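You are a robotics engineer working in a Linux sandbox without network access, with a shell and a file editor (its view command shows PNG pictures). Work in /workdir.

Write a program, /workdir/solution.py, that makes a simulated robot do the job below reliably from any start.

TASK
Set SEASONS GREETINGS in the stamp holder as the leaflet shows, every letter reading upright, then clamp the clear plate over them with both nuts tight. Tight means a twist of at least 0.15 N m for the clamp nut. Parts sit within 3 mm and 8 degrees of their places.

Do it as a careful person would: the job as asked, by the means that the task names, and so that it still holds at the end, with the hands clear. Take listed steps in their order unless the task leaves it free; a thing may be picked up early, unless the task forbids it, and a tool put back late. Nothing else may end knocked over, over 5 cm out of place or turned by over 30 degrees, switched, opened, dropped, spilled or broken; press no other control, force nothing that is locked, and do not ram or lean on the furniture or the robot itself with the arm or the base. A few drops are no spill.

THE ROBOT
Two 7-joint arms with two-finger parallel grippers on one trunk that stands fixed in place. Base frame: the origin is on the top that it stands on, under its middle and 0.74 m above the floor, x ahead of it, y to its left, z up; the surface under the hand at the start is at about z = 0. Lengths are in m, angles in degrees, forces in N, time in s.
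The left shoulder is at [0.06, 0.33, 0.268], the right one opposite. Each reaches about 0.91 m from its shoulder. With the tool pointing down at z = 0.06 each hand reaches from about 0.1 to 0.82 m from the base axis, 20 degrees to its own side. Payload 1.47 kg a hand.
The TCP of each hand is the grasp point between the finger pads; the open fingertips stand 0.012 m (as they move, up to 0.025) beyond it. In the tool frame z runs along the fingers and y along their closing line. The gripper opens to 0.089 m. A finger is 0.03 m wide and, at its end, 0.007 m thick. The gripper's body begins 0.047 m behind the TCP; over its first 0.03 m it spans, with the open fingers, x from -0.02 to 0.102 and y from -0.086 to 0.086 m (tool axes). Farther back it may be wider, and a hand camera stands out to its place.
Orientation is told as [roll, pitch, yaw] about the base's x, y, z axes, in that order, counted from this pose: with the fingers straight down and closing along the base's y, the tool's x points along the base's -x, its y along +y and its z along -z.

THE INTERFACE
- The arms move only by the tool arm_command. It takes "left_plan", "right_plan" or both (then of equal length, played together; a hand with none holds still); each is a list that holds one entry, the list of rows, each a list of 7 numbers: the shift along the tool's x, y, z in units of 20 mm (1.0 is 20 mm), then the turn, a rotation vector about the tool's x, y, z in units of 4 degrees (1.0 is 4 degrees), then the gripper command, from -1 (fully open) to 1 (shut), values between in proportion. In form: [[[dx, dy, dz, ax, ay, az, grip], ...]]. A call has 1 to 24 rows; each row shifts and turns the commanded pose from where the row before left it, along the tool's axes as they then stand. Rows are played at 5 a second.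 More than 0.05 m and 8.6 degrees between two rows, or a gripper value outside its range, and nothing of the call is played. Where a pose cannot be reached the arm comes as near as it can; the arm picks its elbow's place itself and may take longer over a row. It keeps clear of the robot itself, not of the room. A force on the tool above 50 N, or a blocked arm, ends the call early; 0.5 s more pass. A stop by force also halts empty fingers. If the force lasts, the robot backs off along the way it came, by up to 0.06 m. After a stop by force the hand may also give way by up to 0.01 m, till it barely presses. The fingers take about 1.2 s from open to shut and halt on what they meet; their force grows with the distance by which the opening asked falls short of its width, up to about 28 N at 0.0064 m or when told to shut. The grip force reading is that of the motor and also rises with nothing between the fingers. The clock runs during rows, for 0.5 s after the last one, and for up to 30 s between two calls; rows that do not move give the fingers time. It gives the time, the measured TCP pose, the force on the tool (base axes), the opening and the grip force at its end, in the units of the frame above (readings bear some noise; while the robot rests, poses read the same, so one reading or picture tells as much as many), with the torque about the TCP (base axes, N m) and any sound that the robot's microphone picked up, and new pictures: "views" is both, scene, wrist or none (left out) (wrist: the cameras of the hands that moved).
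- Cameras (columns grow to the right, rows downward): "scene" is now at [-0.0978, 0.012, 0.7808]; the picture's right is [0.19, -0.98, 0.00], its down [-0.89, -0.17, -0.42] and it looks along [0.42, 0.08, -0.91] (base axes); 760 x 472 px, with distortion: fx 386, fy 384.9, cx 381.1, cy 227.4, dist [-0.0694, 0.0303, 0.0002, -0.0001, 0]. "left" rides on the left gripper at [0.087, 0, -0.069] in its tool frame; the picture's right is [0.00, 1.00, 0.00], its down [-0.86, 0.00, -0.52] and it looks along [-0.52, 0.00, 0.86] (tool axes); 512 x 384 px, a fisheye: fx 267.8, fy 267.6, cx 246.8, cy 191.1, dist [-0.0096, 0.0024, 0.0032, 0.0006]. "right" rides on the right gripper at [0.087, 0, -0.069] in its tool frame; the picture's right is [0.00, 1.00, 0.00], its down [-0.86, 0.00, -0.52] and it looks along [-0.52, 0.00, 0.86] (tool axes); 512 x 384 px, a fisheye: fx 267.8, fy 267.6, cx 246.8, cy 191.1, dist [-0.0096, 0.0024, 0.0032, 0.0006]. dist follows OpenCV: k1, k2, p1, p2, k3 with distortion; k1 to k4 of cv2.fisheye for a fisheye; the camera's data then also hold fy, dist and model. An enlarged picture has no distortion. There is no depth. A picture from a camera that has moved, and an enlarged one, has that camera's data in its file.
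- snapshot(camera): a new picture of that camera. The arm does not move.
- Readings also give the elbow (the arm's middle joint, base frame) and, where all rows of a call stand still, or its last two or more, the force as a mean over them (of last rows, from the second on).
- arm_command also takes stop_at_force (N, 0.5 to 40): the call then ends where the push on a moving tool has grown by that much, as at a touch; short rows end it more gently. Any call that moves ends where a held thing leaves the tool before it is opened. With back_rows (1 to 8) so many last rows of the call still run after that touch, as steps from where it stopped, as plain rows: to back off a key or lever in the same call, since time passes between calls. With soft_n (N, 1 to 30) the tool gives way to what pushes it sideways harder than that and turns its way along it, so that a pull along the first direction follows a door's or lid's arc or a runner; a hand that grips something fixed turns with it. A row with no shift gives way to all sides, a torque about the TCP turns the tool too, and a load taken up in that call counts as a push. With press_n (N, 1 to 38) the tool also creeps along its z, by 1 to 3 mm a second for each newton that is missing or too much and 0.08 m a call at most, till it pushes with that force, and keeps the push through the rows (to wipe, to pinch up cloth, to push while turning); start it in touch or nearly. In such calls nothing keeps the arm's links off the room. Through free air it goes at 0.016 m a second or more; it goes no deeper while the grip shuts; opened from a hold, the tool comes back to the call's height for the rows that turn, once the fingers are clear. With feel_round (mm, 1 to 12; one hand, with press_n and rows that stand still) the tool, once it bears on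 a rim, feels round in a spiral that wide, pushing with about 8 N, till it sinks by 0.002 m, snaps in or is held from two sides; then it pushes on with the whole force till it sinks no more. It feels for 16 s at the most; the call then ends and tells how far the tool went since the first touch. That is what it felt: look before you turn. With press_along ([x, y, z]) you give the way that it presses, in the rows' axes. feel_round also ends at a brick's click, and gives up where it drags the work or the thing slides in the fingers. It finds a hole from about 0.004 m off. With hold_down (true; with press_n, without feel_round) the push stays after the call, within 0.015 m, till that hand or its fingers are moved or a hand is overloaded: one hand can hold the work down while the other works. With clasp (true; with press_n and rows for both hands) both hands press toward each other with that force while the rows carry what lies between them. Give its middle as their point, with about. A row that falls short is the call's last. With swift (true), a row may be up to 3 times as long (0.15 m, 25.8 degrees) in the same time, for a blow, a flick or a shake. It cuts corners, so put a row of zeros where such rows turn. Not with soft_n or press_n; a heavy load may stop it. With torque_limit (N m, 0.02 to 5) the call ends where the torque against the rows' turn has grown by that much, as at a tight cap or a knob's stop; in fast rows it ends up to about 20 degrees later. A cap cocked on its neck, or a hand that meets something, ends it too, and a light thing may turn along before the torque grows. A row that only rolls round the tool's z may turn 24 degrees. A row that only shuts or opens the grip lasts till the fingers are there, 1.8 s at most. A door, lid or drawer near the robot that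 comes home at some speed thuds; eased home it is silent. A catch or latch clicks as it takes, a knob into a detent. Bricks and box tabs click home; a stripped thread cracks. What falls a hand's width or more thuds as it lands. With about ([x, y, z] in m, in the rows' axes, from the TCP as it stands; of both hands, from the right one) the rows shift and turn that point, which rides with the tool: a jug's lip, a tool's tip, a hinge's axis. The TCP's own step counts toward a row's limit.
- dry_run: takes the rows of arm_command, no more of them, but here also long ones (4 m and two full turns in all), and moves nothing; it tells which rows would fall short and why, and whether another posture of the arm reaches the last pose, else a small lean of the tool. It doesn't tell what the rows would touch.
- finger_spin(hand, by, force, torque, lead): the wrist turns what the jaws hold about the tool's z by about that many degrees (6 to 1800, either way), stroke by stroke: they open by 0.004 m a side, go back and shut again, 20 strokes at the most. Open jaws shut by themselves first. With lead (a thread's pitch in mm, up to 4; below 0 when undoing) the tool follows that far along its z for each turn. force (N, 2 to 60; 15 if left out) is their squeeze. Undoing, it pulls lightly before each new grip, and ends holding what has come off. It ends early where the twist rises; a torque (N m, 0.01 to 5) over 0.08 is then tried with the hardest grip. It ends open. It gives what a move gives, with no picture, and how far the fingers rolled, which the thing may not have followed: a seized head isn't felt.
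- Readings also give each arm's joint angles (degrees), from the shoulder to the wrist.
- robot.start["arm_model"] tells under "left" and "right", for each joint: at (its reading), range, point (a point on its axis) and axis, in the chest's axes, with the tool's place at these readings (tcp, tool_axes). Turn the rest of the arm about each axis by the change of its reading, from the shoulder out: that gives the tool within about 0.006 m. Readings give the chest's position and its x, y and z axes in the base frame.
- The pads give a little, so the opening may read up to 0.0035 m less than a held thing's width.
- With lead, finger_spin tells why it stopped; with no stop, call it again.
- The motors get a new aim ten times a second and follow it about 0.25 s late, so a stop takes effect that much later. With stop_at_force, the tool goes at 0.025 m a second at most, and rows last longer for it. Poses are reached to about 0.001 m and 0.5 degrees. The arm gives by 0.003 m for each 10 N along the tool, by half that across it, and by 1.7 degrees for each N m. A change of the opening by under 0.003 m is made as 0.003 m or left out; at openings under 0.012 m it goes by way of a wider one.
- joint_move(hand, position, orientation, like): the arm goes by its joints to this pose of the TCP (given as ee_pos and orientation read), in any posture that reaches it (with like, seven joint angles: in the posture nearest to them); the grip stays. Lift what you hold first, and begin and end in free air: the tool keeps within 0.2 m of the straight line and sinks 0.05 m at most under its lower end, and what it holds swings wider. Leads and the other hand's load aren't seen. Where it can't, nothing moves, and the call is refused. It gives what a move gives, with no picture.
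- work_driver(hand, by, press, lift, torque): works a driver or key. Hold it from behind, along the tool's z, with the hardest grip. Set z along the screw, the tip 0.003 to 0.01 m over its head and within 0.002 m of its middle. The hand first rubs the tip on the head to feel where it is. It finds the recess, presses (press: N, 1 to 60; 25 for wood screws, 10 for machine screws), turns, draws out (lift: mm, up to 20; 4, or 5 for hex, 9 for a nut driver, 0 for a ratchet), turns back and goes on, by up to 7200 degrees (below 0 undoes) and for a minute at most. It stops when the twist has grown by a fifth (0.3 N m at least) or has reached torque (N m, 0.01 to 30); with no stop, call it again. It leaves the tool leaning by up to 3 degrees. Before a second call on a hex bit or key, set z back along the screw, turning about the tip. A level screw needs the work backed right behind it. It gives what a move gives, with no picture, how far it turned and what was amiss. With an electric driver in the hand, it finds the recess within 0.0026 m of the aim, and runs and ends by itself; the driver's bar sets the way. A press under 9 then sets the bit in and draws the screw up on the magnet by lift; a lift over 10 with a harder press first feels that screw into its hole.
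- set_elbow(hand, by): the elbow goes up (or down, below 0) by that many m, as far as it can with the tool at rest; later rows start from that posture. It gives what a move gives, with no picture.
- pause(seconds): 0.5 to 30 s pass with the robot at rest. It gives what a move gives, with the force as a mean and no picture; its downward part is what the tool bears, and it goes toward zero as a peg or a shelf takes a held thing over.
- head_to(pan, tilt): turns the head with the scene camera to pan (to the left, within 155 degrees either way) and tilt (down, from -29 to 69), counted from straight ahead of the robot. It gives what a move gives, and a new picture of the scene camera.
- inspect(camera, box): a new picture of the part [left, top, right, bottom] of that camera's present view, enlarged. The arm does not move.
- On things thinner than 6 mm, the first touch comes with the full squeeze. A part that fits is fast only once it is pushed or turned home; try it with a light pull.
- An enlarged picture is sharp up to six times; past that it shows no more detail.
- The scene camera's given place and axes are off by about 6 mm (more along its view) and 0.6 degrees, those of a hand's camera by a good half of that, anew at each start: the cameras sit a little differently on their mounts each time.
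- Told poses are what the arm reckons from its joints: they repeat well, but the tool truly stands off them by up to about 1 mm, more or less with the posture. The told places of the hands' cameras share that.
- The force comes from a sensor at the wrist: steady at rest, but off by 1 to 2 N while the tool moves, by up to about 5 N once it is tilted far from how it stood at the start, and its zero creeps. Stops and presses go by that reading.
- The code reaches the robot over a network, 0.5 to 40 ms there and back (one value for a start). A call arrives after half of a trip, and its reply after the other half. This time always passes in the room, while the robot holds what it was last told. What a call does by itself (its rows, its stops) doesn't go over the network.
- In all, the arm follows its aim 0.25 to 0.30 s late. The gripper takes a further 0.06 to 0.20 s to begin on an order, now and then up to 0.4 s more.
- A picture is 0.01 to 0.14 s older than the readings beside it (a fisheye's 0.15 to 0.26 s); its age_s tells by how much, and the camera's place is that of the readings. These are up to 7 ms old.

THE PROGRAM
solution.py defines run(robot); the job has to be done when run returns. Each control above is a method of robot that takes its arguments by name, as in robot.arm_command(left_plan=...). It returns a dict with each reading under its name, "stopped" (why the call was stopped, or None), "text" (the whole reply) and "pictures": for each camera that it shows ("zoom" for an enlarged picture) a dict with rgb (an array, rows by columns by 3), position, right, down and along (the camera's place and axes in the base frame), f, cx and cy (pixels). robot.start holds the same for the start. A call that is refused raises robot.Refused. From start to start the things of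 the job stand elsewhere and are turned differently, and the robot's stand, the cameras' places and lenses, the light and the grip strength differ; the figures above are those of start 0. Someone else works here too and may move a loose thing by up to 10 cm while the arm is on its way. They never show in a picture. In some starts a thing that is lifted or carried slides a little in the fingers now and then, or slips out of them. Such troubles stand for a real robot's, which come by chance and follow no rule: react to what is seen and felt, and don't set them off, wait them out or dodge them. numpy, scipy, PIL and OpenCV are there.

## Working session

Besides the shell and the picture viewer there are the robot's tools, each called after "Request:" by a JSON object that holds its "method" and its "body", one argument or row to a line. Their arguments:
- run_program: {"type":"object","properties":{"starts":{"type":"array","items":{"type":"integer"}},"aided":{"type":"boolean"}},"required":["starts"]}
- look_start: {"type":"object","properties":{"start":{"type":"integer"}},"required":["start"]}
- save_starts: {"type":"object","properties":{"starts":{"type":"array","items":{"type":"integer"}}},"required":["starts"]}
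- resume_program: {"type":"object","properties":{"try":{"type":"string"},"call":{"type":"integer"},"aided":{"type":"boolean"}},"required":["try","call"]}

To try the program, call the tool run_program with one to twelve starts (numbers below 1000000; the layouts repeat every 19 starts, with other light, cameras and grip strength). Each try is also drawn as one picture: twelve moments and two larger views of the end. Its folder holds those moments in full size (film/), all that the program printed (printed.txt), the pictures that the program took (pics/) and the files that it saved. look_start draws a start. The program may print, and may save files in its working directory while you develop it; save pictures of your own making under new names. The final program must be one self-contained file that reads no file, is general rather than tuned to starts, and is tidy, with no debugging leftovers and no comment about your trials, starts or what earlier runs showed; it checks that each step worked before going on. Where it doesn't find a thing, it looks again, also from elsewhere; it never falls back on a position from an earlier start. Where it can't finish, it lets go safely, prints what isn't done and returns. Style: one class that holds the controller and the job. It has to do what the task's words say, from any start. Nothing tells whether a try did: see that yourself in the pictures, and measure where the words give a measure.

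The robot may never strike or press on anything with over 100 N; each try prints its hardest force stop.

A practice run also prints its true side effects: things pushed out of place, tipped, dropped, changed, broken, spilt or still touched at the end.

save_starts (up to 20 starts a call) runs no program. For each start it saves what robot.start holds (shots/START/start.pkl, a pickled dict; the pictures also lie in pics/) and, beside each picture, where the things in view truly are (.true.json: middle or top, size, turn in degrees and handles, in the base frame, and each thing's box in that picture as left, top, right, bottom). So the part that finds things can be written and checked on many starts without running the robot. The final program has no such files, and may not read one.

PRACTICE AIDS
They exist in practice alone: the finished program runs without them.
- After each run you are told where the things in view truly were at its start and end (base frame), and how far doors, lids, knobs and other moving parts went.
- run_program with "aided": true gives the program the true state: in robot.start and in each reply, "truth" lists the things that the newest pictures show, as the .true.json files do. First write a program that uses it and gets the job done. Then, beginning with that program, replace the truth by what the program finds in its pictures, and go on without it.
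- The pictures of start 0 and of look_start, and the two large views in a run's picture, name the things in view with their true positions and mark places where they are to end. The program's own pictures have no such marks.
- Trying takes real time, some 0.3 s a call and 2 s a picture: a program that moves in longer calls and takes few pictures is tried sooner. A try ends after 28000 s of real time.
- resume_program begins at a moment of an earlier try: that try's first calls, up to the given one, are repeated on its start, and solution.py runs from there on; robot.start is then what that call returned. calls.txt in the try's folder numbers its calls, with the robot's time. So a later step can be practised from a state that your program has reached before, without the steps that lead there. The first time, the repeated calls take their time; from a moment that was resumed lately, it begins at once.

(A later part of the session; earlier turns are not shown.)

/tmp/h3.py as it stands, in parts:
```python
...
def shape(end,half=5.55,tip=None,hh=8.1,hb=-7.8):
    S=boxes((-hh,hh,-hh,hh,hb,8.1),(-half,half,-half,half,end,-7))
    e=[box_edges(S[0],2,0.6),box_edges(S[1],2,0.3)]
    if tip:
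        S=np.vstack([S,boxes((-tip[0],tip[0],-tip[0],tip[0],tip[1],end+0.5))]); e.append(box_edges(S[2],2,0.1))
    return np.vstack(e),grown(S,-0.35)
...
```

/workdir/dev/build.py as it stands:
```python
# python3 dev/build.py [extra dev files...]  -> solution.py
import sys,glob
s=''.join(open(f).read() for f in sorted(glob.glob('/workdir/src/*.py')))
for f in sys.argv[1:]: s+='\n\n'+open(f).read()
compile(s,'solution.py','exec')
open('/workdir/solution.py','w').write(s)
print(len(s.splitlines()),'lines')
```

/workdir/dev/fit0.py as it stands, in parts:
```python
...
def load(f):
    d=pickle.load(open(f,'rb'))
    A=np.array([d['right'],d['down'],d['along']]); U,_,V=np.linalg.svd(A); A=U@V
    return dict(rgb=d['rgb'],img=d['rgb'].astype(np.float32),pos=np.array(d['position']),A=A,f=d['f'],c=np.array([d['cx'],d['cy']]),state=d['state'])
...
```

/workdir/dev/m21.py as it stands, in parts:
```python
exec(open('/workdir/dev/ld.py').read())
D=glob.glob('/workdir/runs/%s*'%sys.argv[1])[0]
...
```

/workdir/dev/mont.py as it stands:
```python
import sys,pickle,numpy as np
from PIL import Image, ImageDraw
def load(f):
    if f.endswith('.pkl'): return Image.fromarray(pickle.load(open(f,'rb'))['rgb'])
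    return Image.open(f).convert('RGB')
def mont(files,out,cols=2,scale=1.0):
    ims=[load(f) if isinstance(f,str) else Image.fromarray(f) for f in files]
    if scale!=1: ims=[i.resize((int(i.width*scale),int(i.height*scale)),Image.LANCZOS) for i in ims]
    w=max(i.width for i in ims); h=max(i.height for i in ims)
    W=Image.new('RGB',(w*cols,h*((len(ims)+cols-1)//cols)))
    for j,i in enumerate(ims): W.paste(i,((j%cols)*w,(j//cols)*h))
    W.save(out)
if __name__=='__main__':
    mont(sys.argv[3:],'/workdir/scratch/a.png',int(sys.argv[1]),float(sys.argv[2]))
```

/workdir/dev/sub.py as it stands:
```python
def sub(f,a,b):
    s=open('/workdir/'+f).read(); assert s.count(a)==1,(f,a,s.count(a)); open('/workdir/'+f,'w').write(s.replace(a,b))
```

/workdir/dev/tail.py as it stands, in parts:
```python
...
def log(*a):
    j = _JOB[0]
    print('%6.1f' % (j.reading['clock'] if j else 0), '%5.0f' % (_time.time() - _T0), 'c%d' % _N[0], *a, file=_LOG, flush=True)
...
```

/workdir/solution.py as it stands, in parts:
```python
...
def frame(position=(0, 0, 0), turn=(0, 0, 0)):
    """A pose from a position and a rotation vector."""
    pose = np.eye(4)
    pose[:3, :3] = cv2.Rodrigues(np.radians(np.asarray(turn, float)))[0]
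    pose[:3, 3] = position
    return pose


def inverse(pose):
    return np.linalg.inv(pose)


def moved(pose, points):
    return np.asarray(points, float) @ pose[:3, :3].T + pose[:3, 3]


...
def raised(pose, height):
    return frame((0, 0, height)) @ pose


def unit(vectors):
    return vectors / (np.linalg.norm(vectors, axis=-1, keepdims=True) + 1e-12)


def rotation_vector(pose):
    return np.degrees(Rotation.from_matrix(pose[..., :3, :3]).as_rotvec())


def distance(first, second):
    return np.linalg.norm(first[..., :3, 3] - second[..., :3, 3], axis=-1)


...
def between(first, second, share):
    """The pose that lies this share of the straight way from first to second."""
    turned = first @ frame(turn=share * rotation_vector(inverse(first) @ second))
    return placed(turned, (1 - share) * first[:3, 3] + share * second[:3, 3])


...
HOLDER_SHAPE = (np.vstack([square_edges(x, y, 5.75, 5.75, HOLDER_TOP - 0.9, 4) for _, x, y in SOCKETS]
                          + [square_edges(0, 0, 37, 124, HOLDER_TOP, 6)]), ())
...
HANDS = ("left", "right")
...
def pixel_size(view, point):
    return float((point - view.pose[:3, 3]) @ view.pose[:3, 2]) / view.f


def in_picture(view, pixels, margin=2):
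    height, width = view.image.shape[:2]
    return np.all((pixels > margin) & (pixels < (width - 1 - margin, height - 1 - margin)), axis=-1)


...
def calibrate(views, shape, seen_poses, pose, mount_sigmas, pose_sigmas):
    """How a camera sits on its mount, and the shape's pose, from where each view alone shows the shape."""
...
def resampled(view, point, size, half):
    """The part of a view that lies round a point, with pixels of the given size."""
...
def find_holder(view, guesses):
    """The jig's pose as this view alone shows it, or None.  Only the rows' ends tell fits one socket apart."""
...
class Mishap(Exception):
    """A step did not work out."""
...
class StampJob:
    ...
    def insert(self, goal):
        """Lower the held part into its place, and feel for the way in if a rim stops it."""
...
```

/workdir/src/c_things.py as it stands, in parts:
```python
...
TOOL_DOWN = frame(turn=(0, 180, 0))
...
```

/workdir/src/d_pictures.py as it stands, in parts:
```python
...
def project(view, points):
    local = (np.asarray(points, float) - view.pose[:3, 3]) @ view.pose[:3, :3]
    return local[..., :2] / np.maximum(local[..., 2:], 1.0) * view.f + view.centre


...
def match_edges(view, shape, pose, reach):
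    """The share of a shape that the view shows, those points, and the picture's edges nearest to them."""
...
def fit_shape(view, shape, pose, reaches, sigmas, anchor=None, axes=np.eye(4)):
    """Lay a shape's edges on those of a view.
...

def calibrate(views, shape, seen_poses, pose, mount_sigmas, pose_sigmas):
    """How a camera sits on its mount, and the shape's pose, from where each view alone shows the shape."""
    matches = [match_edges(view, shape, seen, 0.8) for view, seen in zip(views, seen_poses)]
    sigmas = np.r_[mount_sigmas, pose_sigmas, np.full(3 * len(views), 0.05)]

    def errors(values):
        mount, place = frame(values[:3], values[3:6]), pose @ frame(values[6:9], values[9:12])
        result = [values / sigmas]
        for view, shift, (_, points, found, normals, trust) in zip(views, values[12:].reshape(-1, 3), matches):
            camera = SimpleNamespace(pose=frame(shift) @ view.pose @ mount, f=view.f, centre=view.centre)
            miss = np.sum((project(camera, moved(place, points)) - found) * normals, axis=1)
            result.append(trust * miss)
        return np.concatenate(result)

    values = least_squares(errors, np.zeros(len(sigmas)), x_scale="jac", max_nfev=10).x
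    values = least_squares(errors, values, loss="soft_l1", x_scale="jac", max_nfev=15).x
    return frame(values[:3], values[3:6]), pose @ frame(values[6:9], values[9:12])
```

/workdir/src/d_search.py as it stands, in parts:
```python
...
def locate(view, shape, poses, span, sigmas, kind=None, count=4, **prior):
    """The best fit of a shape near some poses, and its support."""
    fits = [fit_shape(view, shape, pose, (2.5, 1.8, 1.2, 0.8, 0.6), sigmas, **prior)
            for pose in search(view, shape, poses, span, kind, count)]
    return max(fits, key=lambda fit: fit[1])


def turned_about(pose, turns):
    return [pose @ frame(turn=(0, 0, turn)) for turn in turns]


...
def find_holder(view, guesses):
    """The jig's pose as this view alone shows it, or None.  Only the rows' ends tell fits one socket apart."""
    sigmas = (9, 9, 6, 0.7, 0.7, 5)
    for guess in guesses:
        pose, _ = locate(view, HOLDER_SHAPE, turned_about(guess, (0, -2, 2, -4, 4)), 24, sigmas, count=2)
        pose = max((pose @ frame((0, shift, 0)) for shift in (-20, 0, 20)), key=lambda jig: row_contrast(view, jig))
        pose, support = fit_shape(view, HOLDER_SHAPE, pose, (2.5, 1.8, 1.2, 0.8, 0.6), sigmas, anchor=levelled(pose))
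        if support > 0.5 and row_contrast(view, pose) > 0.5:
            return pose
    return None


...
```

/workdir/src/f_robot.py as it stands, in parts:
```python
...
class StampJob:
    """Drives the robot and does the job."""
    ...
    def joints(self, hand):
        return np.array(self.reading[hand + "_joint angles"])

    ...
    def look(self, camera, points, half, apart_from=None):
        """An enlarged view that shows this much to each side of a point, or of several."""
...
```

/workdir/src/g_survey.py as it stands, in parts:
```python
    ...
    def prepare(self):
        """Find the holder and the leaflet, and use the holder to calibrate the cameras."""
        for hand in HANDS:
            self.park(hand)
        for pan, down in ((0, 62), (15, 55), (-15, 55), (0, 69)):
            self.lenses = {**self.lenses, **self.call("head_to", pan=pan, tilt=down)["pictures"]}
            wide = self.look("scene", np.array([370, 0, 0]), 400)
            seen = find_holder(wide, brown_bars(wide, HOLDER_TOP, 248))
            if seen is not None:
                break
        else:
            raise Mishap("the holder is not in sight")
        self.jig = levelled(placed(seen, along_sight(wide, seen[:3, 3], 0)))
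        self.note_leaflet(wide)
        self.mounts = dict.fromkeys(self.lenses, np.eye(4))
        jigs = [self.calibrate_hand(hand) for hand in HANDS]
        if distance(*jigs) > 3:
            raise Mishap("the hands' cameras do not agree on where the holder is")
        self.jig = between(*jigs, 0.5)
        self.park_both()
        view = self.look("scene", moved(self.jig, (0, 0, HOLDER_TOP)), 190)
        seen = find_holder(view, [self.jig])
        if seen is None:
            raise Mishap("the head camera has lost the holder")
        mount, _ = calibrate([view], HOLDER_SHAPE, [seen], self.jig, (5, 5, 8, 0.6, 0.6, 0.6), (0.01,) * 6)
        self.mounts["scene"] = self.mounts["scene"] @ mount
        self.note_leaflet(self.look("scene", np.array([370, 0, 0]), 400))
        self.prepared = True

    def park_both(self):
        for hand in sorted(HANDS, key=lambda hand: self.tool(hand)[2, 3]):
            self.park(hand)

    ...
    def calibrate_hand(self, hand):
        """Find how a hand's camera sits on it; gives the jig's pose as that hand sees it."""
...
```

View /workdir/scratch/a.png

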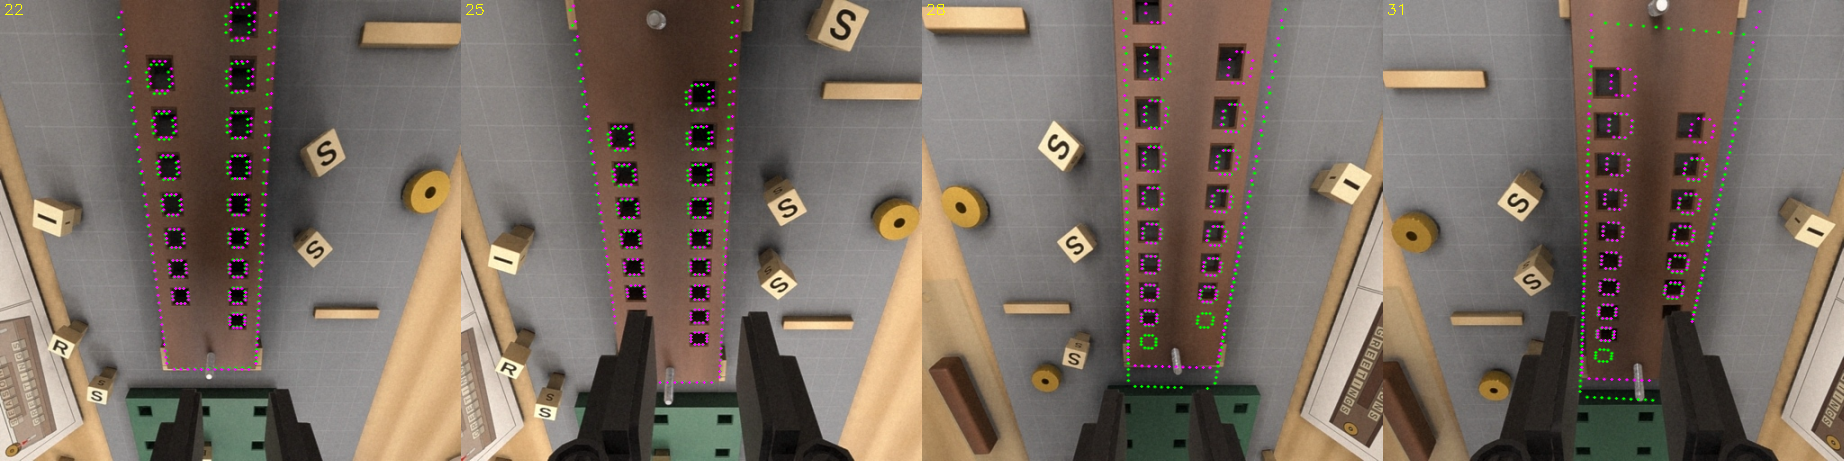

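```bash
cd /workdir && diff <(sed -n '/^def calibrate/,/^# ---/p' runs/030_start5/solution.py) <(sed -n '/^def calibrate/,/^# ---/p' runs/031_start25/solution.py); grep -hE "calib " runs/031_*/log.txt | cut -c14-110 | awk '$1=="c17"||$1=="c31"'; cat > /tmp/c1.py <<'E'
exec(open('/workdir/solution.py').read().split('# ---- development only')[0])
import pickle,glob,sys
np.set_printoptions(precision=2,suppress=True)
_ls=least_squares
def least_squares(*a,**k):
    r=_ls(*a,**k); print('   nfev',r.nfev,'cost %.0f'%r.cost,r.status,r.x[:12]); return r
for d,ids in (('031_start25',(8,11,14,17)),('031_start36',(8,11,14,17)),('030_start5',(8,11,14,17))):
    vs=[]
    for i in ids:
        v=pickle.load(open('/workdir/runs/%s/v%04d.pkl'%(d,i),'rb')); v.image=cv2.imdecode(v.image,1).astype(np.float32); vs.append(v)
    seen=[find_holder(v,[v.jig]) for v in vs]; print(d,v.jig[:3,3],[p[:3,3].round(1).tolist() for p in seen])
    m,j=calibrate(vs,HOLDER_SHAPE,seen,v.jig,(5, 5, 5, 0.6, 0.6, 0.6), (9, 9, 0.01, 0.01, 0.01, 3)); print(m[:3,3],j[:3,3])
E
python3 /tmp/c1.py
```

```text
c17 calib left [ 0.59 -2.5  -1.41] [ 0.1 -0.2  0.1] jig [390.96 -39.14  -0.  ] [0. 0. 0.]
c31 calib right [-2.71  0.83  5.72] [ 0.2  0.1 -0.3] jig [390.19 -39.95   0.  ] [ 0.   0.  -0.1]
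c17 calib left [-0.27 -0.06 -0.38] [ 0.1 -0.1 -0. ] jig [385.69  10.43  -0.  ] [-0.  -0.   0.1]
c17 calib left [-1.23  1.42  1.64] [ 0.3 -0.2  0.1] jig [340.19  10.17   0.  ] [ 0.  -0.  -0.1]
c31 calib right [ 2.03 -0.65 -5.35] [-0.4  0.2 -0. ] jig [339.88  10.21  -0.  ] [-0.  -0.   0.1]
c17 calib left [-0.62  0.64 -4.8 ] [-0.1 -0.2  0.1] jig [392.57  59.63  -0.  ] [ 0.1 -0.  -0. ]
c17 calib left [-1.19 -1.34  2.36] [-0.  -0.3  0.1] jig [389.56 109.75  -0.  ] [ 0.  -0.  -0.3]
c31 calib right [ 0.26  1.47 -0.64] [-0.2 -0.1 -0.1] jig [389.64 110.36  -0.  ] [-0. -0.  0.]
c17 calib left [-0.12 -1.61  6.81] [ 0.3 -0.1  0.1] jig [388.84  59.79   0.  ] [0. 0. 0.]
c31 calib right [-1.52  2.61  7.1 ] [-0.5 -0.4 -0.2] jig [387.73  59.76  -0.  ] [-0.   0.   0.1]
c17 calib left [0.22 2.72 2.57] [-0.1  0.1 -0. ] jig [290.03 -40.19   0.  ] [-0. -0. -0.]
c31 calib right [ 1.61 -0.07 -0.1 ] [-0.1 -0.   0.2] jig [290.07 -40.25   0.  ] [-0.  -0.  -0.2]
c17 calib left [-0.59  0.16 -0.87] [-0.  -0.2 -0.2] jig [395.9   61.34  -0.  ] [0.  0.  0.1]
c31 calib right [-0.11  0.59  4.23] [-0.2 -0.  -0.1] jig [394.53  61.06   0.  ] [-0.  -0.  -0.3]
031_start25 [373.75   8.3    0.  ] [[389.8, 11.4, -1.1], [389.4, 11.6, -0.2], [391.2, 10.7, -0.1], [391.0, 10.7, 0.5]]
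   nfev 10 cost 22116 0 [-0.26 -0.21 -0.09  0.05 -0.08 -0.07  9.85  1.59  0.01 -0.03  0.35  0.04]
   nfev 15 cost 544 0 [-0.25 -0.09 -0.27  0.06 -0.08 -0.03 11.96  2.11 -0.   -0.   -0.   -0.03]
[-0.25 -0.09 -0.27] [385.7   10.44  -0.  ]
031_start36 [409.14  62.76   0.  ] [[387.4, 61.4, -1.2], [387.8, 61.3, -0.5], [392.9, 61.3, -1.0], [392.7, 61.2, -0.6]]
   nfev 10 cost 36907 0 [ -0.73  -0.25   0.26   0.03  -0.21  -0.22 -10.04  -0.74   0.01   0.02
  -0.41   0.48]
   nfev 15 cost 549 0 [ -0.71   0.12  -0.87  -0.05  -0.18  -0.16 -13.55  -1.44  -0.     0.
  -0.     0.21]
[-0.71  0.12 -0.87] [395.58  61.36  -0.  ]
030_start5 [347.66  63.82   0.  ] [[341.4, 63.1, -1.2], [341.1, 64.9, -3.6], [337.3, 57.7, -2.9], [338.0, 57.5, -3.4]]
   nfev 10 cost 221 0 [ 2.1  -2.74 -4.11 -0.36 -0.15  0.2  -8.18 -3.08 -0.    0.   -0.    0.06]
   nfev 8 cost 156 2 [ 1.95 -2.54 -4.29 -0.34 -0.12  0.25 -8.2  -3.09 -0.    0.   -0.    0.04]
[ 1.95 -2.54 -4.29] [339.45  60.74  -0.  ]
```

```bash
cd /workdir && python3 - <<'E'
exec(open('dev/sub.py').read())
s=open('src/d_pictures.py').read()
a=s.index('def calibrate(')
s=s[:a]+'''def calibrate(views, shape, seen_poses, pose, mount_sigmas, pose_sigmas):
    """How a camera sits on its mount, and the shape's pose, from where each view alone shows the shape."""
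    sigmas = np.r_[mount_sigmas, pose_sigmas, np.full(3 * len(views), 0.05)]

    def solution(values):
        return frame(values[:3], values[3:6]), pose @ frame(values[6:9], values[9:12])

    def errors(values, matches):
        mount, place = solution(values)
        result = [values / sigmas]
        for view, shift, (_, points, found, normals, trust) in zip(views, values[12:].reshape(-1, 3), matches):
            camera = SimpleNamespace(pose=frame(shift) @ view.pose @ mount, f=view.f, centre=view.centre)
            miss = np.sum((project(camera, moved(place, points)) - found) * normals, axis=1)
            result.append(trust * miss)
        return np.concatenate(result)

    values = np.zeros(len(sigmas))
    for loss, reach in (("linear", 0.8), ("soft_l1", 1.5), ("soft_l1", 0.8)):
        matches = [match_edges(view, shape, seen, reach) for view, seen in zip(views, seen_poses)]
        values = least_squares(errors, values, loss=loss, x_scale=sigmas, max_nfev=40, args=(matches,)).x
        mount, place = solution(values)
        seen_poses = [view.pose @ inverse(frame(shift) @ view.pose @ mount) @ place
                      for view, shift in zip(views, values[12:].reshape(-1, 3))]
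    return solution(values)
'''
open('src/d_pictures.py','w').write(s+'\n\n')
sub('src/d_search.py','''        pose, _ = locate(view, HOLDER_SHAPE, turned_about(guess, (0, -2, 2, -4, 4)), 24, sigmas, count=2)
''','''        poses = [pose for height in (0, -4, 4, -8, 8) for pose in turned_about(raised(guess, height), (0, -1.5, 1.5, -3, 3))]
        pose, _ = locate(view, HOLDER_SHAPE, poses, 32, sigmas)
''')
sub('src/g_survey.py','''        jigs = [self.calibrate_hand(hand) for hand in HANDS]
        if distance(*jigs) > 3:
            raise Mishap("the hands' cameras do not agree on where the holder is")
        self.jig = between(*jigs, 0.5)
''','''        self.jig = self.calibrate_hand("left")
        second = self.calibrate_hand("right")
        if distance(self.jig, second) > 3:
            raise Mishap("the hands' cameras do not agree on where the holder is")
        self.jig = between(self.jig, second, 0.5)
''')
sub('src/g_survey.py','(9, 9, 0.01, 0.01, 0.01, 3)','(20, 20, 0.01, 0.01, 0.01, 3)')
E
python3 dev/build.py; cat > /tmp/c1.py <<'E'
exec(open('/workdir/solution.py').read().split('# ---- development only')[0])
import pickle,glob,sys,time
np.set_printoptions(precision=1,suppress=True)
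for d in sorted(glob.glob('/workdir/runs/03[01]_*')):
    F=sorted(glob.glob(d+'/v*.pkl')); out=[]; t=time.time()
    for fs in (F[1:5],F[5:9]):
        vs=[]
        for f in fs:
            v=pickle.load(open(f,'rb')); v.image=cv2.imdecode(v.image,1).astype(np.float32); vs.append(v)
        seen=[find_holder(v,[v.jig]) for v in vs]
        if any(p is None for p in seen): out.append('NONE'); continue
        m,j=calibrate(vs,HOLDER_SHAPE,seen,v.jig,(5, 5, 5, 0.6, 0.6, 0.6), (20, 20, 0.01, 0.01, 0.01, 3))
        sup=[fit_shape(SimpleNamespace(**{**vars(v),'pose':v.pose@m}),HOLDER_SHAPE,j,(0.8,0.6),(.5,.5,.5,.01,.01,.01))[1] for v in vs]
        out.append('%s %s %s %.2f'%(m[:3,3],(j[:2,3]+(10,-10)+25)%50-25,rotation_vector(j)[2:],min(sup)))
    print(d[-11:],((v.jig[:2,3]+(10,-10)+25)%50-25),*out,'%.0fs'%(time.time()-t))
E
python3 /tmp/c1.py
```

```text
1677 lines
030_start10 [-6.4  7.3] [ 3.1 -0.8 -1.6] [0.2 0.8] [0.1] 0.88 [-2.2 -1.4  3.1] [0.5 0.3] [0.1] 0.79 2s
030_start15 [-3.2  0.5] [ 0.8  3.9 -2.3] [0.2 0.5] [0.] 0.89 [-0.9  2.6 -1. ] [-0.  -0.9] [0.1] 0.78 2s
030_start18 [ 5.8 -2.8] [-0.   0.6 -1.4] [-0.2 -0.1] [-0.1] 0.73 [ 3.5 -1.9 -2.6] [-0.2  0.4] [0.2] 0.72 2s
/030_start2 [-3.8  8.1] [ 2.1 -0.2  0.5] [ 0.1 -0. ] [-0.] 0.78 [-2.3 -2.8  5.1] [0.1 0.3] [0.1] 0.67 2s
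/030_start5 [7.7 3.8] [ 0.8 -1.4 -4.7] [-0.5  1. ] [-0.2] 0.76 [-2.5 -0.  -4.8] [-0.1 -0. ] [0.] 0.66 2s
/030_start7 [-3.3  6.4] [ 2.4  0.1 -0.4] [-0.1  0.5] [0.2] 0.82 [-2.3 -2.5 -4.2] [0.1 0.4] [0.] 0.81 2s
031_start21 [-5.9 -6.4] [ 0.7 -2.4 -1.4] [1.  0.9] [0.] 0.80 [-3.2  0.9  5.7] [0.2 0.1] [-0.1] 0.73 2s
031_start25 [-16.3  -1.7] [ 0.4  1.8 -0.1] [0.4 0.9] [0.] 0.82 [-3.5 -0.7  8.1] [0.7 0.6] [0.3] 0.66 2s
031_start26 [ 2.5 -0.4] [-1.3  1.5  1.6] [0.2 0.2] [-0.1] 0.80 [ 3.   0.3 -5.8] [-0.1  0. ] [0.1] 0.73 2s
031_start27 [13.5 -7. ] [-2.2  1.4 -4.7] [-0.2  0.4] [-0.] 0.84 [ 2.8  3.6 -1.1] [-0.   0.5] [0.2] 0.58 2s
031_start29 [4.2 6.7] [-1.5 -1.3  2.3] [-0.5 -0.2] [-0.3] 0.74 [ 0.1  1.4 -0.6] [-0.4  0.4] [0.] 0.89 2s
031_start32 [-10.8  -7.4] [ 1.9 -2.7  6.9] [ 0.1 -0.1] [-0.] 0.69 [-4.   4.   7.4] [-1.2  0.2] [0.] 0.78 2s
031_start33 [ 4.5 -3.2] [0.1 2.8 2.6] [ 0.  -0.2] [-0.] 0.83 [ 1.5  0.  -0.1] [ 0.1 -0.2] [-0.2] 0.76 2s
031_start36 [19.1  2.8] [-4.7  0.6 -0.9] [0.3 1.3] [0.2] 0.85 [-1.1  1.9  5. ] [-0.4  0.4] [0.1] 0.80 2s
```

```bash
cd /workdir && python3 dev/lg.py 031_start2[169] 9; python3 dev/lg.py 031_start3[23] 12; grep -n -B12 -A4 "not between" runs/031_start21/log.txt | grep -v "travel\|  fit" | cut -c1-190; grep survey runs/031_start21/log.txt | tail -3 | cut -c1-150
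```

```text
== 031_start21 FAIL 479.7 829 c397 texts 0 tight 0 slides 
   252.9 c179 MISHAP in pick the peg is not between the fingers
   441.1 aside G l [472, 269, 18] 53/37 -> [476, -145, 37] t0
   446.4 c307 read G 0.89 [ 0.8 -0.4] 90
   473.6 c323 MISHAP in fill no S can be taken
   479.7 c334 MISHAP in fill no S can be taken
   479.7 c343 MISHAP in fill no S can be taken
   479.7 c352 MISHAP in fill no S can be taken
   479.7 c361 MISHAP in fill no S can be taken
   479.7 c370 MISHAP in fill no S can be taken
   ... 3 more
== 031_start26 FAIL 950.6 1535 c660 texts 1 tight 0 slides 
   454.6 c318 MISHAP in pick the fingers met something on their way to a peg
   476.9 c346 MISHAP in pick the fingers met something on their way to a peg
   546.6 c407 MISHAP in pick the fingers met something on their way to a peg
   599.6 aside S r [483, -23, 21] 6/45 -> [235, 175, 37] t0
   604.6 c463 read S 0.81 [0.7 0.4] 90
   640.8 c487 MISHAP in measure a plate is not where it was seen
   650.7 c514 MISHAP in measure a plate is not where it was seen
   727.9 aside nut r [83, 68, 8] 22/22 -> [235, 135, 18] t0
   867.8 c607 MISHAP in fill no nut can be taken
   ... 5 more
== 031_start29 DONE 1150.2 1964 c571 texts 0 tight 2 slides 3.3@350.6 2.9@761.6
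   284.9 aside E r [299, 394, 37] 15/15 -> [305, 235, 37] t0
   620.4 c370 MISHAP in fill no nut can be taken
   622.8 c380 MISHAP in fill no nut can be taken
   622.8 c389 MISHAP in fill no nut can be taken
   722.4 aside nut r [216, 364, 12] 21/15 -> [270, 143, 22] t90
   761.6 aside nut l [271, 141, 23] 45/15 -> [475, 145, 21] t30
== 031_start32 DONE 1056.4 1812 c478 texts 0 tight 2 slides 
   116.5 c86 MISHAP in travel the right hand was stopped on its way
   477.6 c328 read E 0.80 [-1.6 -0.8] 0
   477.6 c328 read O 0.89 [-1.6 0.6] 0
   477.6 c328 read G 0.84 [-1.6 -1. ] 0
   525.4 aside nut r [181, 209, 8] 8/7 -> [473, 175, 18] t0
== 031_start33 FAIL 1388.1 2164 c1003 texts 0 tight 0 slides 
   124.8 aside A l [199, -271, 37] 23/22 -> [185, -205, 37] t0
   323.0 aside E l [457, 207, 8] 8/7 -> [385, -144, 18] t90
   352.6 aside E r [384, -145, 18] 53/38 -> [385, -145, 37] t0
   436.2 aside E l [453, 269, 8] 0/0 -> [376, 75, 18] t90
   459.3 aside E l [377, 75, 18] 0/0 -> [366, 5, 18] t90
   483.3 aside E l [367, 5, 18] 0/0 -> [366, 5, 18] t90
   506.8 aside E l [366, 5, 18] 0/0 -> [366, 5, 18] t90
   529.0 aside E l [366, 5, 18] 0/0 -> [366, 5, 18] t90
   553.6 aside E l [366, 5, 18] 0/0 -> [366, 5, 18] t90
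   576.2 aside E l [366, 5, 18] 0/0 -> [366, 5, 18] t90
   599.8 aside E l [366, 5, 18] 0/0 -> [366, 5, 18] t90
   622.1 aside E l [367, 5, 18] 0/0 -> [366, 5, 18] t90
   ... 42 more
215- 241.0   309 c171 plan R ('left', 'R', [483.0, 30.0, 37.0], 'tilt 0/0', [-9.0, -0.0, 20.5], 'FINAL')
218- 246.6   314 c174   glide left err [-0.1 -0.3  0.1] [-0.1 -0.2  0. ] z 102.6 F [0.1, 0.9, 0.4] w 26.0 
219- 246.6   315 c175     locate v175 sup 0.92 [484.3   31.82  36.  ] [ -0.4  -0.4 -30.1]
221- 246.6   315 c175 measure peg R [483.99  31.35  36.78] [ -0.   -0.  -29.7] tilt 0 
222- 246.6   315 c175 plan R ('left', 'R', [484.0, 31.0, 37.0], 'tilt 0/0', [-9.0, -0.0, 20.5], 'FINAL')
223- 248.0   316 c176   glide left err [-0.  -0.1  0.3] [-0.1  0.3 -0.2] z 79.6 F [0.1, 0.2, 0.3] w 26.0 
224- 250.0   318 c177   glide left err [-0.3 -0.  -0.4] [-0.1 -0.1  0.3] z 56.9 F [0.2, 0.4, 0.3] w 26.0 
225- 252.9   322 c179   stopped arm_command stopped in row 6 (left hand): the held thing left the tool; the commanded pose is now the measured one [[-0.2, 0.3, 0.3], [0.0, 0.0, -0.2]]
226- 252.9   322 c179   glide left err [ 0.3  0.1 -0.1] [ 0. -0. -0.] z 126.8 F [-0.2, 0.3, 0.3] w 0.0 STOP
227: 252.9   322 c179 MISHAP in pick the peg is not between the fingers
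228- 252.9   322 c179 RECOVER holds False
229- 255.7   324 c181   glide left err [-0.3  0.3 -0.4] [ 0. -0. -0.] z 171.3 F [0.2, 0.6, 0.2] w 26.0 
231- 257.9   350 c191 survey R(484,31,37) T(308,208,37) N(509,210,37) E(265,253,37) I(474,-34,37) nut(217,-201,13 t90) E(385,-359,37) nut(171,-120,8) plate(186,95,6) peg(472,268,18 t89) peg(
 479.7   786 c379 survey nut(217,-201,13 t89) nut(171,-120,8) plate(186,95,6) peg(520,98,8 t91)
 479.7   806 c388 survey nut(171,-120,8) nut(217,-201,13 t89) plate(186,95,5) peg(520,98,8 t91)
 479.7   828 c397 survey nut(171,-120,8) nut(217,-201,13 t90) plate(186,95,6) peg(520,98,8 t91)
```

```bash
cd /workdir && grep -E "prepared|plan S" runs/031_start21/log.txt | tail -12 | cut -c1-170 | awk 'NR<=1 || !/None$/'; grep prepared runs/031_start21/log.txt; ls runs/031_start21/v03[23]*.pkl | tr '\n' ' '; python3 - <<'E'
exec(open('/workdir/solution.py').read())
import pickle,glob,sys
sys.path.insert(0,'/workdir/dev')
from mont import mont
def crops(run,pt,n=6,size=0.25,half=160):
    c=[]
    for f in sorted(glob.glob('/workdir/runs/%s/v*.pkl'%run)):
        v=pickle.load(open(f,'rb')); v.image=cv2.imdecode(v.image,1)
        if (pt-v.pose[:3,3])@v.pose[:3,2]>50 and in_picture(v,project(v,pt),60): c.append((pixel_size(v,pt),f,v))
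    c.sort(key=lambda e:e[0]); ims=[]
    for s,f,v in c[:n-1]+[e for e in c if e[2].camera=='scene'][:1]:
        im=np.ascontiguousarray(resampled(v,pt,size,(half,half)).image); cv2.putText(im,f[-8:-4],(3,14),0,.5,(255,255,0),1); ims.append(im)
    return ims
open('/workdir/dev/crops.py','w').write('''exec(open('/workdir/solution.py').read().split('# ---- development only')[0])
import pickle,glob,sys
sys.path.insert(0,'/workdir/dev')
from mont import mont
# python3 dev/crops.py RUN x y z [n size half] -> the sharpest crops round a point
run=sys.argv[1]; pt=np.array(sys.argv[2:5],float); n,size,half=(list(map(float,sys.argv[5:]))+[4,0.25,200][len(sys.argv)-5:]); n=int(n); half=int(half)
c=[]
for f in sorted(glob.glob('/workdir/runs/%s/v*.pkl'%run)):
    v=pickle.load(open(f,'rb'))
    if (pt-v.pose[:3,3])@v.pose[:3,2]<50: continue
    v.image=cv2.imdecode(v.image,1)
    if in_picture(v,project(v,pt),50): c.append((pixel_size(v,pt),f,v))
c.sort(key=lambda e:e[0]); ims=[]
for s,f,v in [e for e in c if e[2].camera!='scene'][:n-1]+[e for e in c if e[2].camera=='scene'][:1]:
    im=np.ascontiguousarray(resampled(v,pt,size,(half,half)).image); cv2.putText(im,f[-8:-4],(3,14),0,.5,(255,255,0),1); ims.append(im)
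mont(ims,'/workdir/scratch/a.png',4)
''')
E
python3 dev/crops.py 031_start21 523 88 8
```

```text
 133.7   179 c94 plan S ('left', 'S', [454.0, 95.0, 37.0], 'tilt 0/0', [9.0, 0.0, 24.0], 'FINAL')
 198.3   257 c139 plan S ('right', 'S', [500.0, -216.0, 37.0], 'tilt 0/0', [9.0, -0.0, 20.5], 'FINAL')
 202.0   261 c143 plan S ('right', 'S', [500.0, -217.0, 37.0], 'tilt 0/0', [9.0, -0.0, 20.5], 'FINAL')
  49.0    65 c34 prepared [ -3.5   -1.5  -12.55] [ 0.2 -0.3  0.4] leaflet [148.4   53.15   0.99] [-0.   0.3 -0.1]
runs/031_start21/v0323.pkl runs/031_start21/v0326.pkl runs/031_start21/v0327.pkl runs/031_start21/v0328.pkl runs/031_start21/v0329.pkl runs/031_start21/v0330.pkl runs/031_start21/v0331.pkl runs/031_start21/v0332.pkl runs/031_start21/v0333.pkl runs/031_start21/v0334.pkl runs/031_start21/v0335.pkl runs/031_start21/v0336.pkl runs/031_start21/v0337.pkl runs/031_start21/v0338.pkl runs/031_start21/v0339.pkl 
```

View /workdir/scratch/a.png

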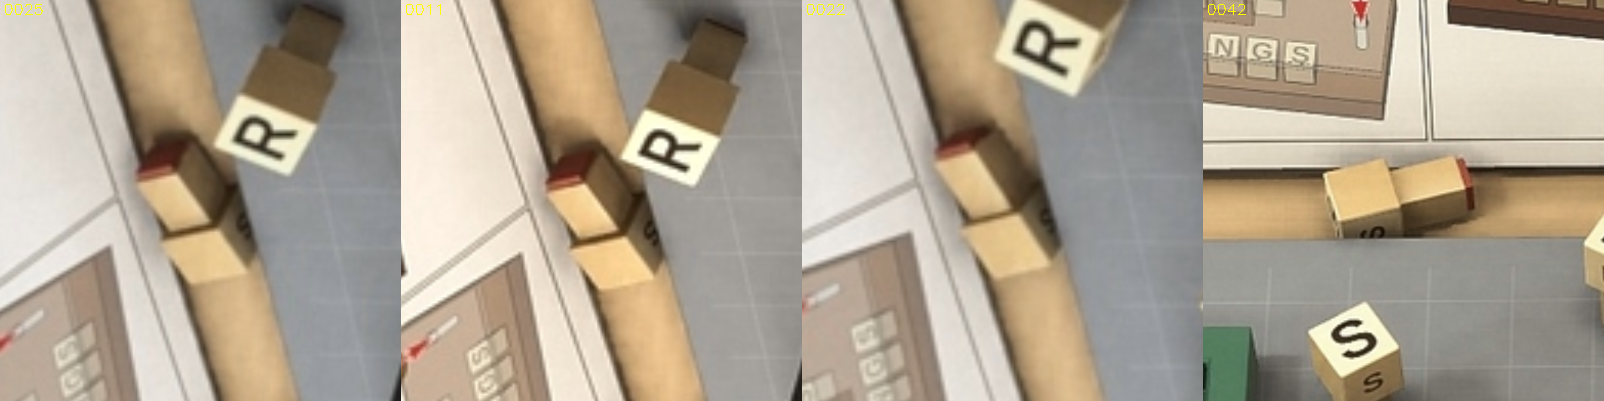

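```bash
cd /workdir && grep survey runs/031_start33/log.txt | sed -n '1p;$p' | cut -c1-420; grep -E "prepared|measure" runs/031_start33/log.txt | awk '/prepared/ || ($1>440 && $1<500)' | cut -c1-150;  grep survey runs/031_start26/log.txt | sed -n '1p;5p;6p;7p;$p' | cut -c1-420; awk '$1>=447 && $1<=456' runs/031_start26/log.txt | grep -v "travel\|   fit" | cut -c1-190;  awk '$1>=636 && $1<=660' runs/031_start26/log.txt | grep -E "locate v(487|514|5[34].) |plan|measure" | cut -c1-190 | head
```

```text
  48.1    91 c49 survey S(220,116,37) S(366,-112,37) S(379,-166,37) N(188,274,37) A(200,-270,37) S(376,67,37) N(355,-265,41) E(152,250,37) R(388,-37,37) I(245,-217,41) nut(90,-53,8) T(305,274,37) G(253,-342,37) O(370,-342,37) E(328,-340,37) plate(182,-40,17) peg(453,269,8 t89) peg(456,206,9 t94) nut(56,96,8)
1388.1  2161 c1003 survey S(220,116,37) N(205,186,37) I(245,-217,41) T(305,274,37) nut(90,-53,8) G(376,15,37) E(152,250,37) plate(182,-40,17) nut(56,96,8)
  48.1    62 c34 prepared [-0.57 -2.7   2.52] [-0.5 -0.2 -0.4] leaflet [155.14   3.86   0.97] [0.  1.2 0.3]
 441.4   573 c295 measure peg None [376.5   75.14  17.78] [ 69.1 -69.5 -69.5] tilt 90 
 446.5   582 c297 measure peg None [376.91  74.82  17.99] [ 69.1 -69.5 -69.5] tilt 90 
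 464.6   605 c309 measure peg None [366.63   4.56  18.09] [ 69.2 -69.5 -69.4] tilt 90 
 470.1   616 c311 measure peg None [366.68   5.11  17.92] [ 69.  -69.7 -69.6] tilt 90 
 488.4   641 c323 measure peg None [365.92   4.82  17.91] [ 69.  -69.6 -69.6] tilt 90 
 493.8   649 c325 measure peg None [366.36   4.71  18.06] [ 69.2 -69.4 -69.4] tilt 90 
  49.6    95 c55 survey S(401,129,37) E(392,-294,37) I(257,-194,37) A(252,-256,37) S(441,13,37) R(350,187,41) nut(169,-254,11 t25) O(438,-291,37) N(279,330,37) G(458,310,37) S(455,221,37) T(405,235,41) G(223,-303,37) E(252,231,37) N(416,-218,54) plate(233,10,16) E(410,306,37) peg(486,-23,19 t56)
 644.4   864 c510 survey nut(169,-253,11 t23) plate(233,10,16)
 674.9   920 c552 survey nut(169,-253,11 t24) plate(233,10,15) nut(88,73,13 t95)
 881.6  1389 c617 survey nut(169,-254,10 t23)
 950.6  1526 c660 survey nut(169,-253,11 t23)
 450.5   583 c315   glide right err [0.1 0.  0. ] [-0.1 -0.1  0.1] z 89.4 F [0.2, 0.2, -0.1] w 25.9 
 450.5   584 c316     locate v316 sup 0.80 [483.79 -22.61  22.27] [41.3 40.  83.8]
 450.5   584 c316 measure peg None [484.75 -22.65  20.4 ] [41.3 40.  83.8] tilt 52 
 450.5   585 c316 plan S ('right', None, [485.0, -23.0, 20.0], 'tilt 7/45', [-6.0, 0.0, 24.0], ('aside', [235.0, 175.0, 37.0], 0))
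 452.5   586 c317   glide right err [-0.   0.6  0.2] [ 0.1 -0.  -0.2] z 67.0 F [0.2, 0.1, -0.2] w 25.9 
 454.6   590 c318   stopped arm_command stopped in row 7 (right hand): the force on the tool changed [[-0.1, -0.2, -0.1], [-0.2, 0.3, -0.1]]
 454.6   590 c318   glide right err [0.2 0.6 3.4] [-0.  -0.  -0.3] z 48.3 F [-0.2, 0.3, -0.1] w 25.9 STOP
 454.6   590 c318 MISHAP in pick the fingers met something on their way to a peg
 454.6   590 c318 RECOVER holds False
 455.9   591 c319   glide right err [ 0.2 -0.   0.7] [ 0.1 -0.1 -0. ] z 93.7 F [0.1, 0.0, -0.6] w 25.9 
 636.1   838 c483 plan plate ('right', None, [233.0, 10.0, 16.0], 'tilt 1/0', [-15.0, 0.0, 29.0], 'FINAL')
 640.8   842 c487     locate v487 sup 0.43 [229.79   9.08  19.38] [-1.  -0.7  0.1]
 640.8   842 c487 MISHAP in measure a plate is not where it was seen
 644.4   865 c511 plan plate ('right', None, [233.0, 10.0, 16.0], 'tilt 1/0', [-15.0, 0.0, 29.0], 'FINAL')
 650.7   869 c514     locate v514 sup 0.39 [230.38   6.75  19.04] [-0.4 -0.9  0. ]
 650.7   869 c514 MISHAP in measure a plate is not where it was seen
```

View /workdir/runs/031_start26/film.png

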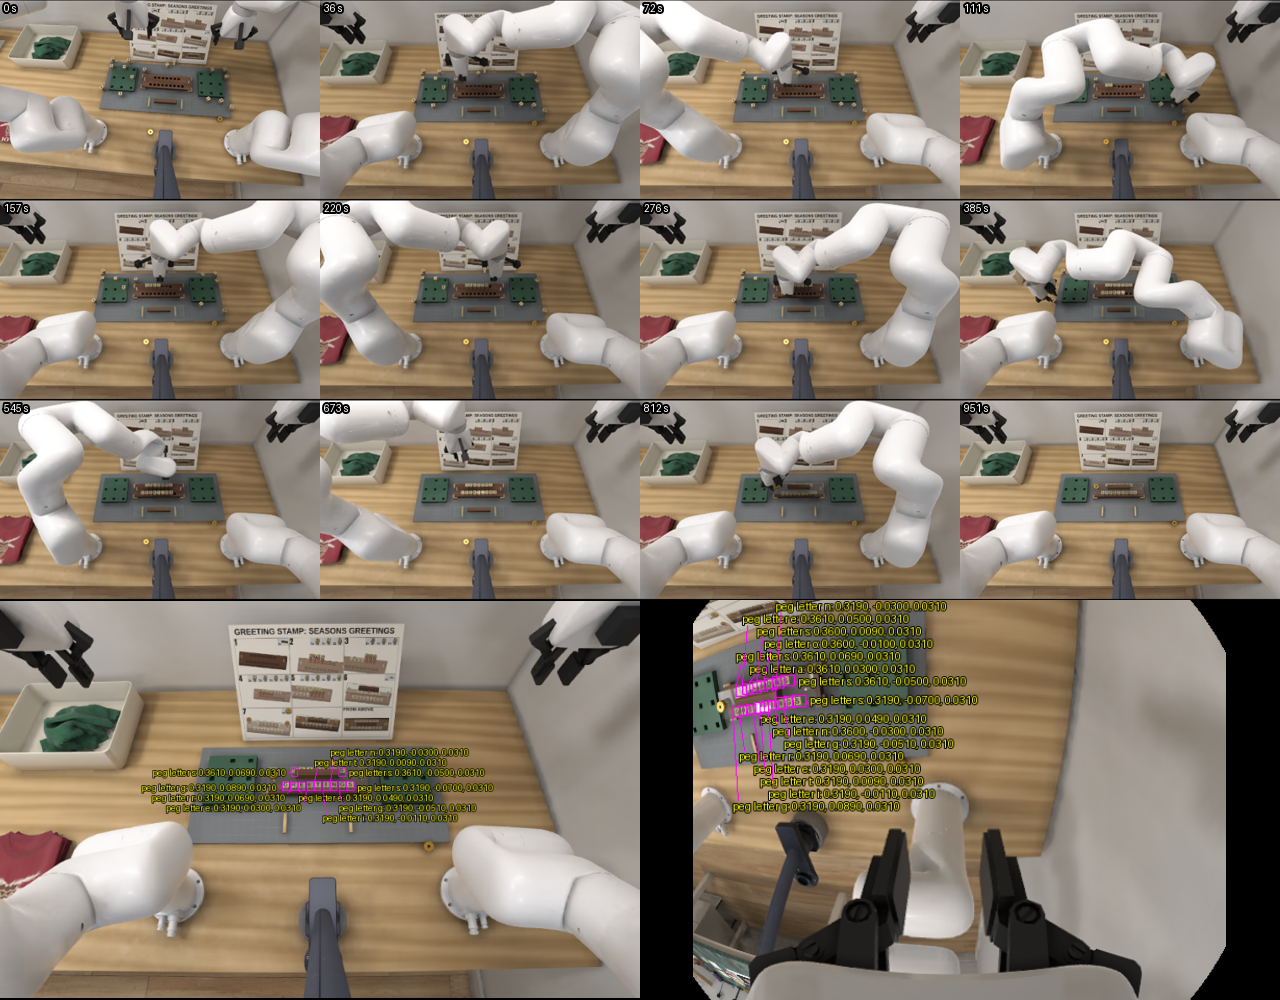

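```bash
cd /workdir && cat > dev/x8.py <<'E'
def run(robot):
    job = StampJob(robot); _JOB[0] = job
    job.park_both()
    for hand, s in (("left", 1), ("right", -1)):
        for pos, yaw, lean in (((270, -130, 170), -130, 45), ((170, -60, 200), -110, 50), ((300, -250, 190), -150, 35)):
            tool = frame((pos[0], s * pos[1], pos[2]), (0, 0, s * yaw)) @ frame(turn=(0, -lean, 0)) @ TOOL_DOWN
            try:
                job.reach(hand, tool)
                job.look(hand, np.array([[60, -s * 330, 40], [60, -s * 330, 330]]), 130)
                log('joints', job.joints('left'), job.joints('right'))
            except Mishap as e: log(e)
    job.park_both()
E
python3 dev/build.py dev/tail.py dev/x8.py
```

```text
1797 lines
```

Request:
{"method": "run_program", "body": {
  "starts": [0],
  "aided": true
}}

```text
start 0: the program ran to its end; ended at 33 s after 22 calls; force stops 0; side effects: none; picture: runs/032_start0/film.png
truly, at the start (base frame, m): peg letter s middle [0.399, 0.128, 0.028], turned -3.0 degrees; peg letter e middle [0.293, 0.307, 0.028], turned 160.0 degrees; peg letter a middle [0.233, -0.286, 0.028], turned 174.0 degrees; peg letter s middle [0.405, 0.187, 0.032], turned -90.0 degrees; peg letter o middle [0.306, -0.309, 0.028], turned 4.0 degrees; peg letter n middle [0.442, -0.265, 0.028], turned 29.0 degrees; peg letter s middle [0.445, -0.21, 0.028], turned -90.0 degrees; peg letter g middle [0.231, 0.303, 0.028], turned -90.0 degrees; peg letter r middle [0.423, -0.043, 0.028], turned 175.0 degrees; peg letter e middle [0.374, -0.301, 0.028], turned -45.0 degrees; peg letter e middle [0.371, 0.329, 0.028], turned -65.0 degrees; peg letter t middle [0.405, 0.235, 0.032], turned -180.0 degrees; peg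 letter i middle [0.259, -0.03, 0.028], turned -91.0 degrees; peg letter n middle [0.441, 0.272, 0.028], turned 37.0 degrees; peg letter g middle [0.254, -0.151, 0.028], turned -65.0 degrees; peg letter s middle [0.28, -0.101, 0.028], turned -173.0 degrees
truly, at the end (base frame, m): peg letter s middle [0.399, 0.128, 0.028], turned -3.0 degrees; peg letter e middle [0.293, 0.307, 0.028], turned 160.0 degrees; peg letter a middle [0.233, -0.286, 0.028], turned 174.0 degrees; peg letter s middle [0.405, 0.187, 0.032], turned -90.0 degrees; peg letter o middle [0.306, -0.309, 0.028], turned 4.0 degrees; peg letter n middle [0.442, -0.265, 0.028], turned 29.0 degrees; peg letter s middle [0.445, -0.21, 0.028], turned -90.0 degrees; peg letter g middle [0.231, 0.303, 0.028], turned -90.0 degrees; peg letter r middle [0.423, -0.043, 0.028], turned 175.0 degrees; peg letter e middle [0.374, -0.301, 0.028], turned -45.0 degrees; peg letter e middle [0.371, 0.329, 0.028], turned -65.0 degrees; peg letter t middle [0.405, 0.235, 0.032], turned -180.0 degrees; peg letter i middle [0.259, -0.03, 0.028], turned -91.0 degrees; peg letter n middle [0.441, 0.272, 0.028], turned 37.0 degrees; peg letter g middle [0.254, -0.151, 0.028], turned -65.0 degrees; peg letter s middle [0.28, -0.101, 0.028], turned -173.0 degrees
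```

```bash
cd /workdir && cat > /tmp/k1.py <<'E'
exec(open('/workdir/solution.py').read().split('# ---- development only')[0])
import pickle,glob,sys
sys.path.insert(0,'/workdir/dev')
from mont import mont
ims=[]
for f in sorted(glob.glob('/workdir/runs/032_start0/v*.pkl')):
    v=pickle.load(open(f,'rb')); im=cv2.imdecode(v.image,1); s=1 if v.camera=='right' else -1
    c=np.array([60,330*s,0.]); side=unit(np.cross((0,0,1),(c-v.pose[:3,3])*(1,1,0)))
    for z in range(0,400,50):
        for r in (-100,-50,0,50,100):
            u=project(v,c+side*r+(0,0,z)); cv2.circle(im,tuple(int(x) for x in u),2,(255,0,0) if r else (0,160,0),-1)
        cv2.putText(im,str(z),tuple(int(x) for x in project(v,c+(0,0,z))),0,.4,(0,0,255),1)
    ims.append(im)
mont(ims,'/workdir/scratch/a.png',3)
E
python3 /tmp/k1.py; grep -v glide runs/032_start0/log.txt | grep -v travel | cut -c1-160
```

```text
   0.0     0 c0 begin 16:04:04
  10.3    10 c5 joints [ 47.7   8.1   2.6 125.6  58.3  53.9  61. ] [ -4.4 -40.   -0.1 115.6  -0.2 104.3  -4.7]
  14.4    14 c8 joints [ 61.5 -24.8   1.6 157.8  79.5  35.5  68.7] [ -4.4 -40.1  -0.2 115.6  -0.2 104.3  -4.7]
  17.7    19 c11 joints [54.7 34.   1.7 81.3 36.1 71.1 72.3] [ -4.4 -40.1  -0.1 115.6  -0.2 104.3  -4.7]
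  23.1    29 c15 joints [-10.9 -39.2  -0.4 115.1  -0.3 104.1 -11.4] [ 47.6   8.2   2.6 125.6  58.9  54.1  60.5]
  27.2    32 c18 joints [-10.9 -39.2  -0.4 115.1  -0.3 104.1 -11.4] [ 61.4 -24.6   1.7 157.7  79.3  35.5  69.3]
  30.4    36 c21 joints [-10.9 -39.2  -0.4 115.1  -0.3 104.1 -11.4] [54.8 34.1  1.4 81.2 36.5 71.4 72. ]
```

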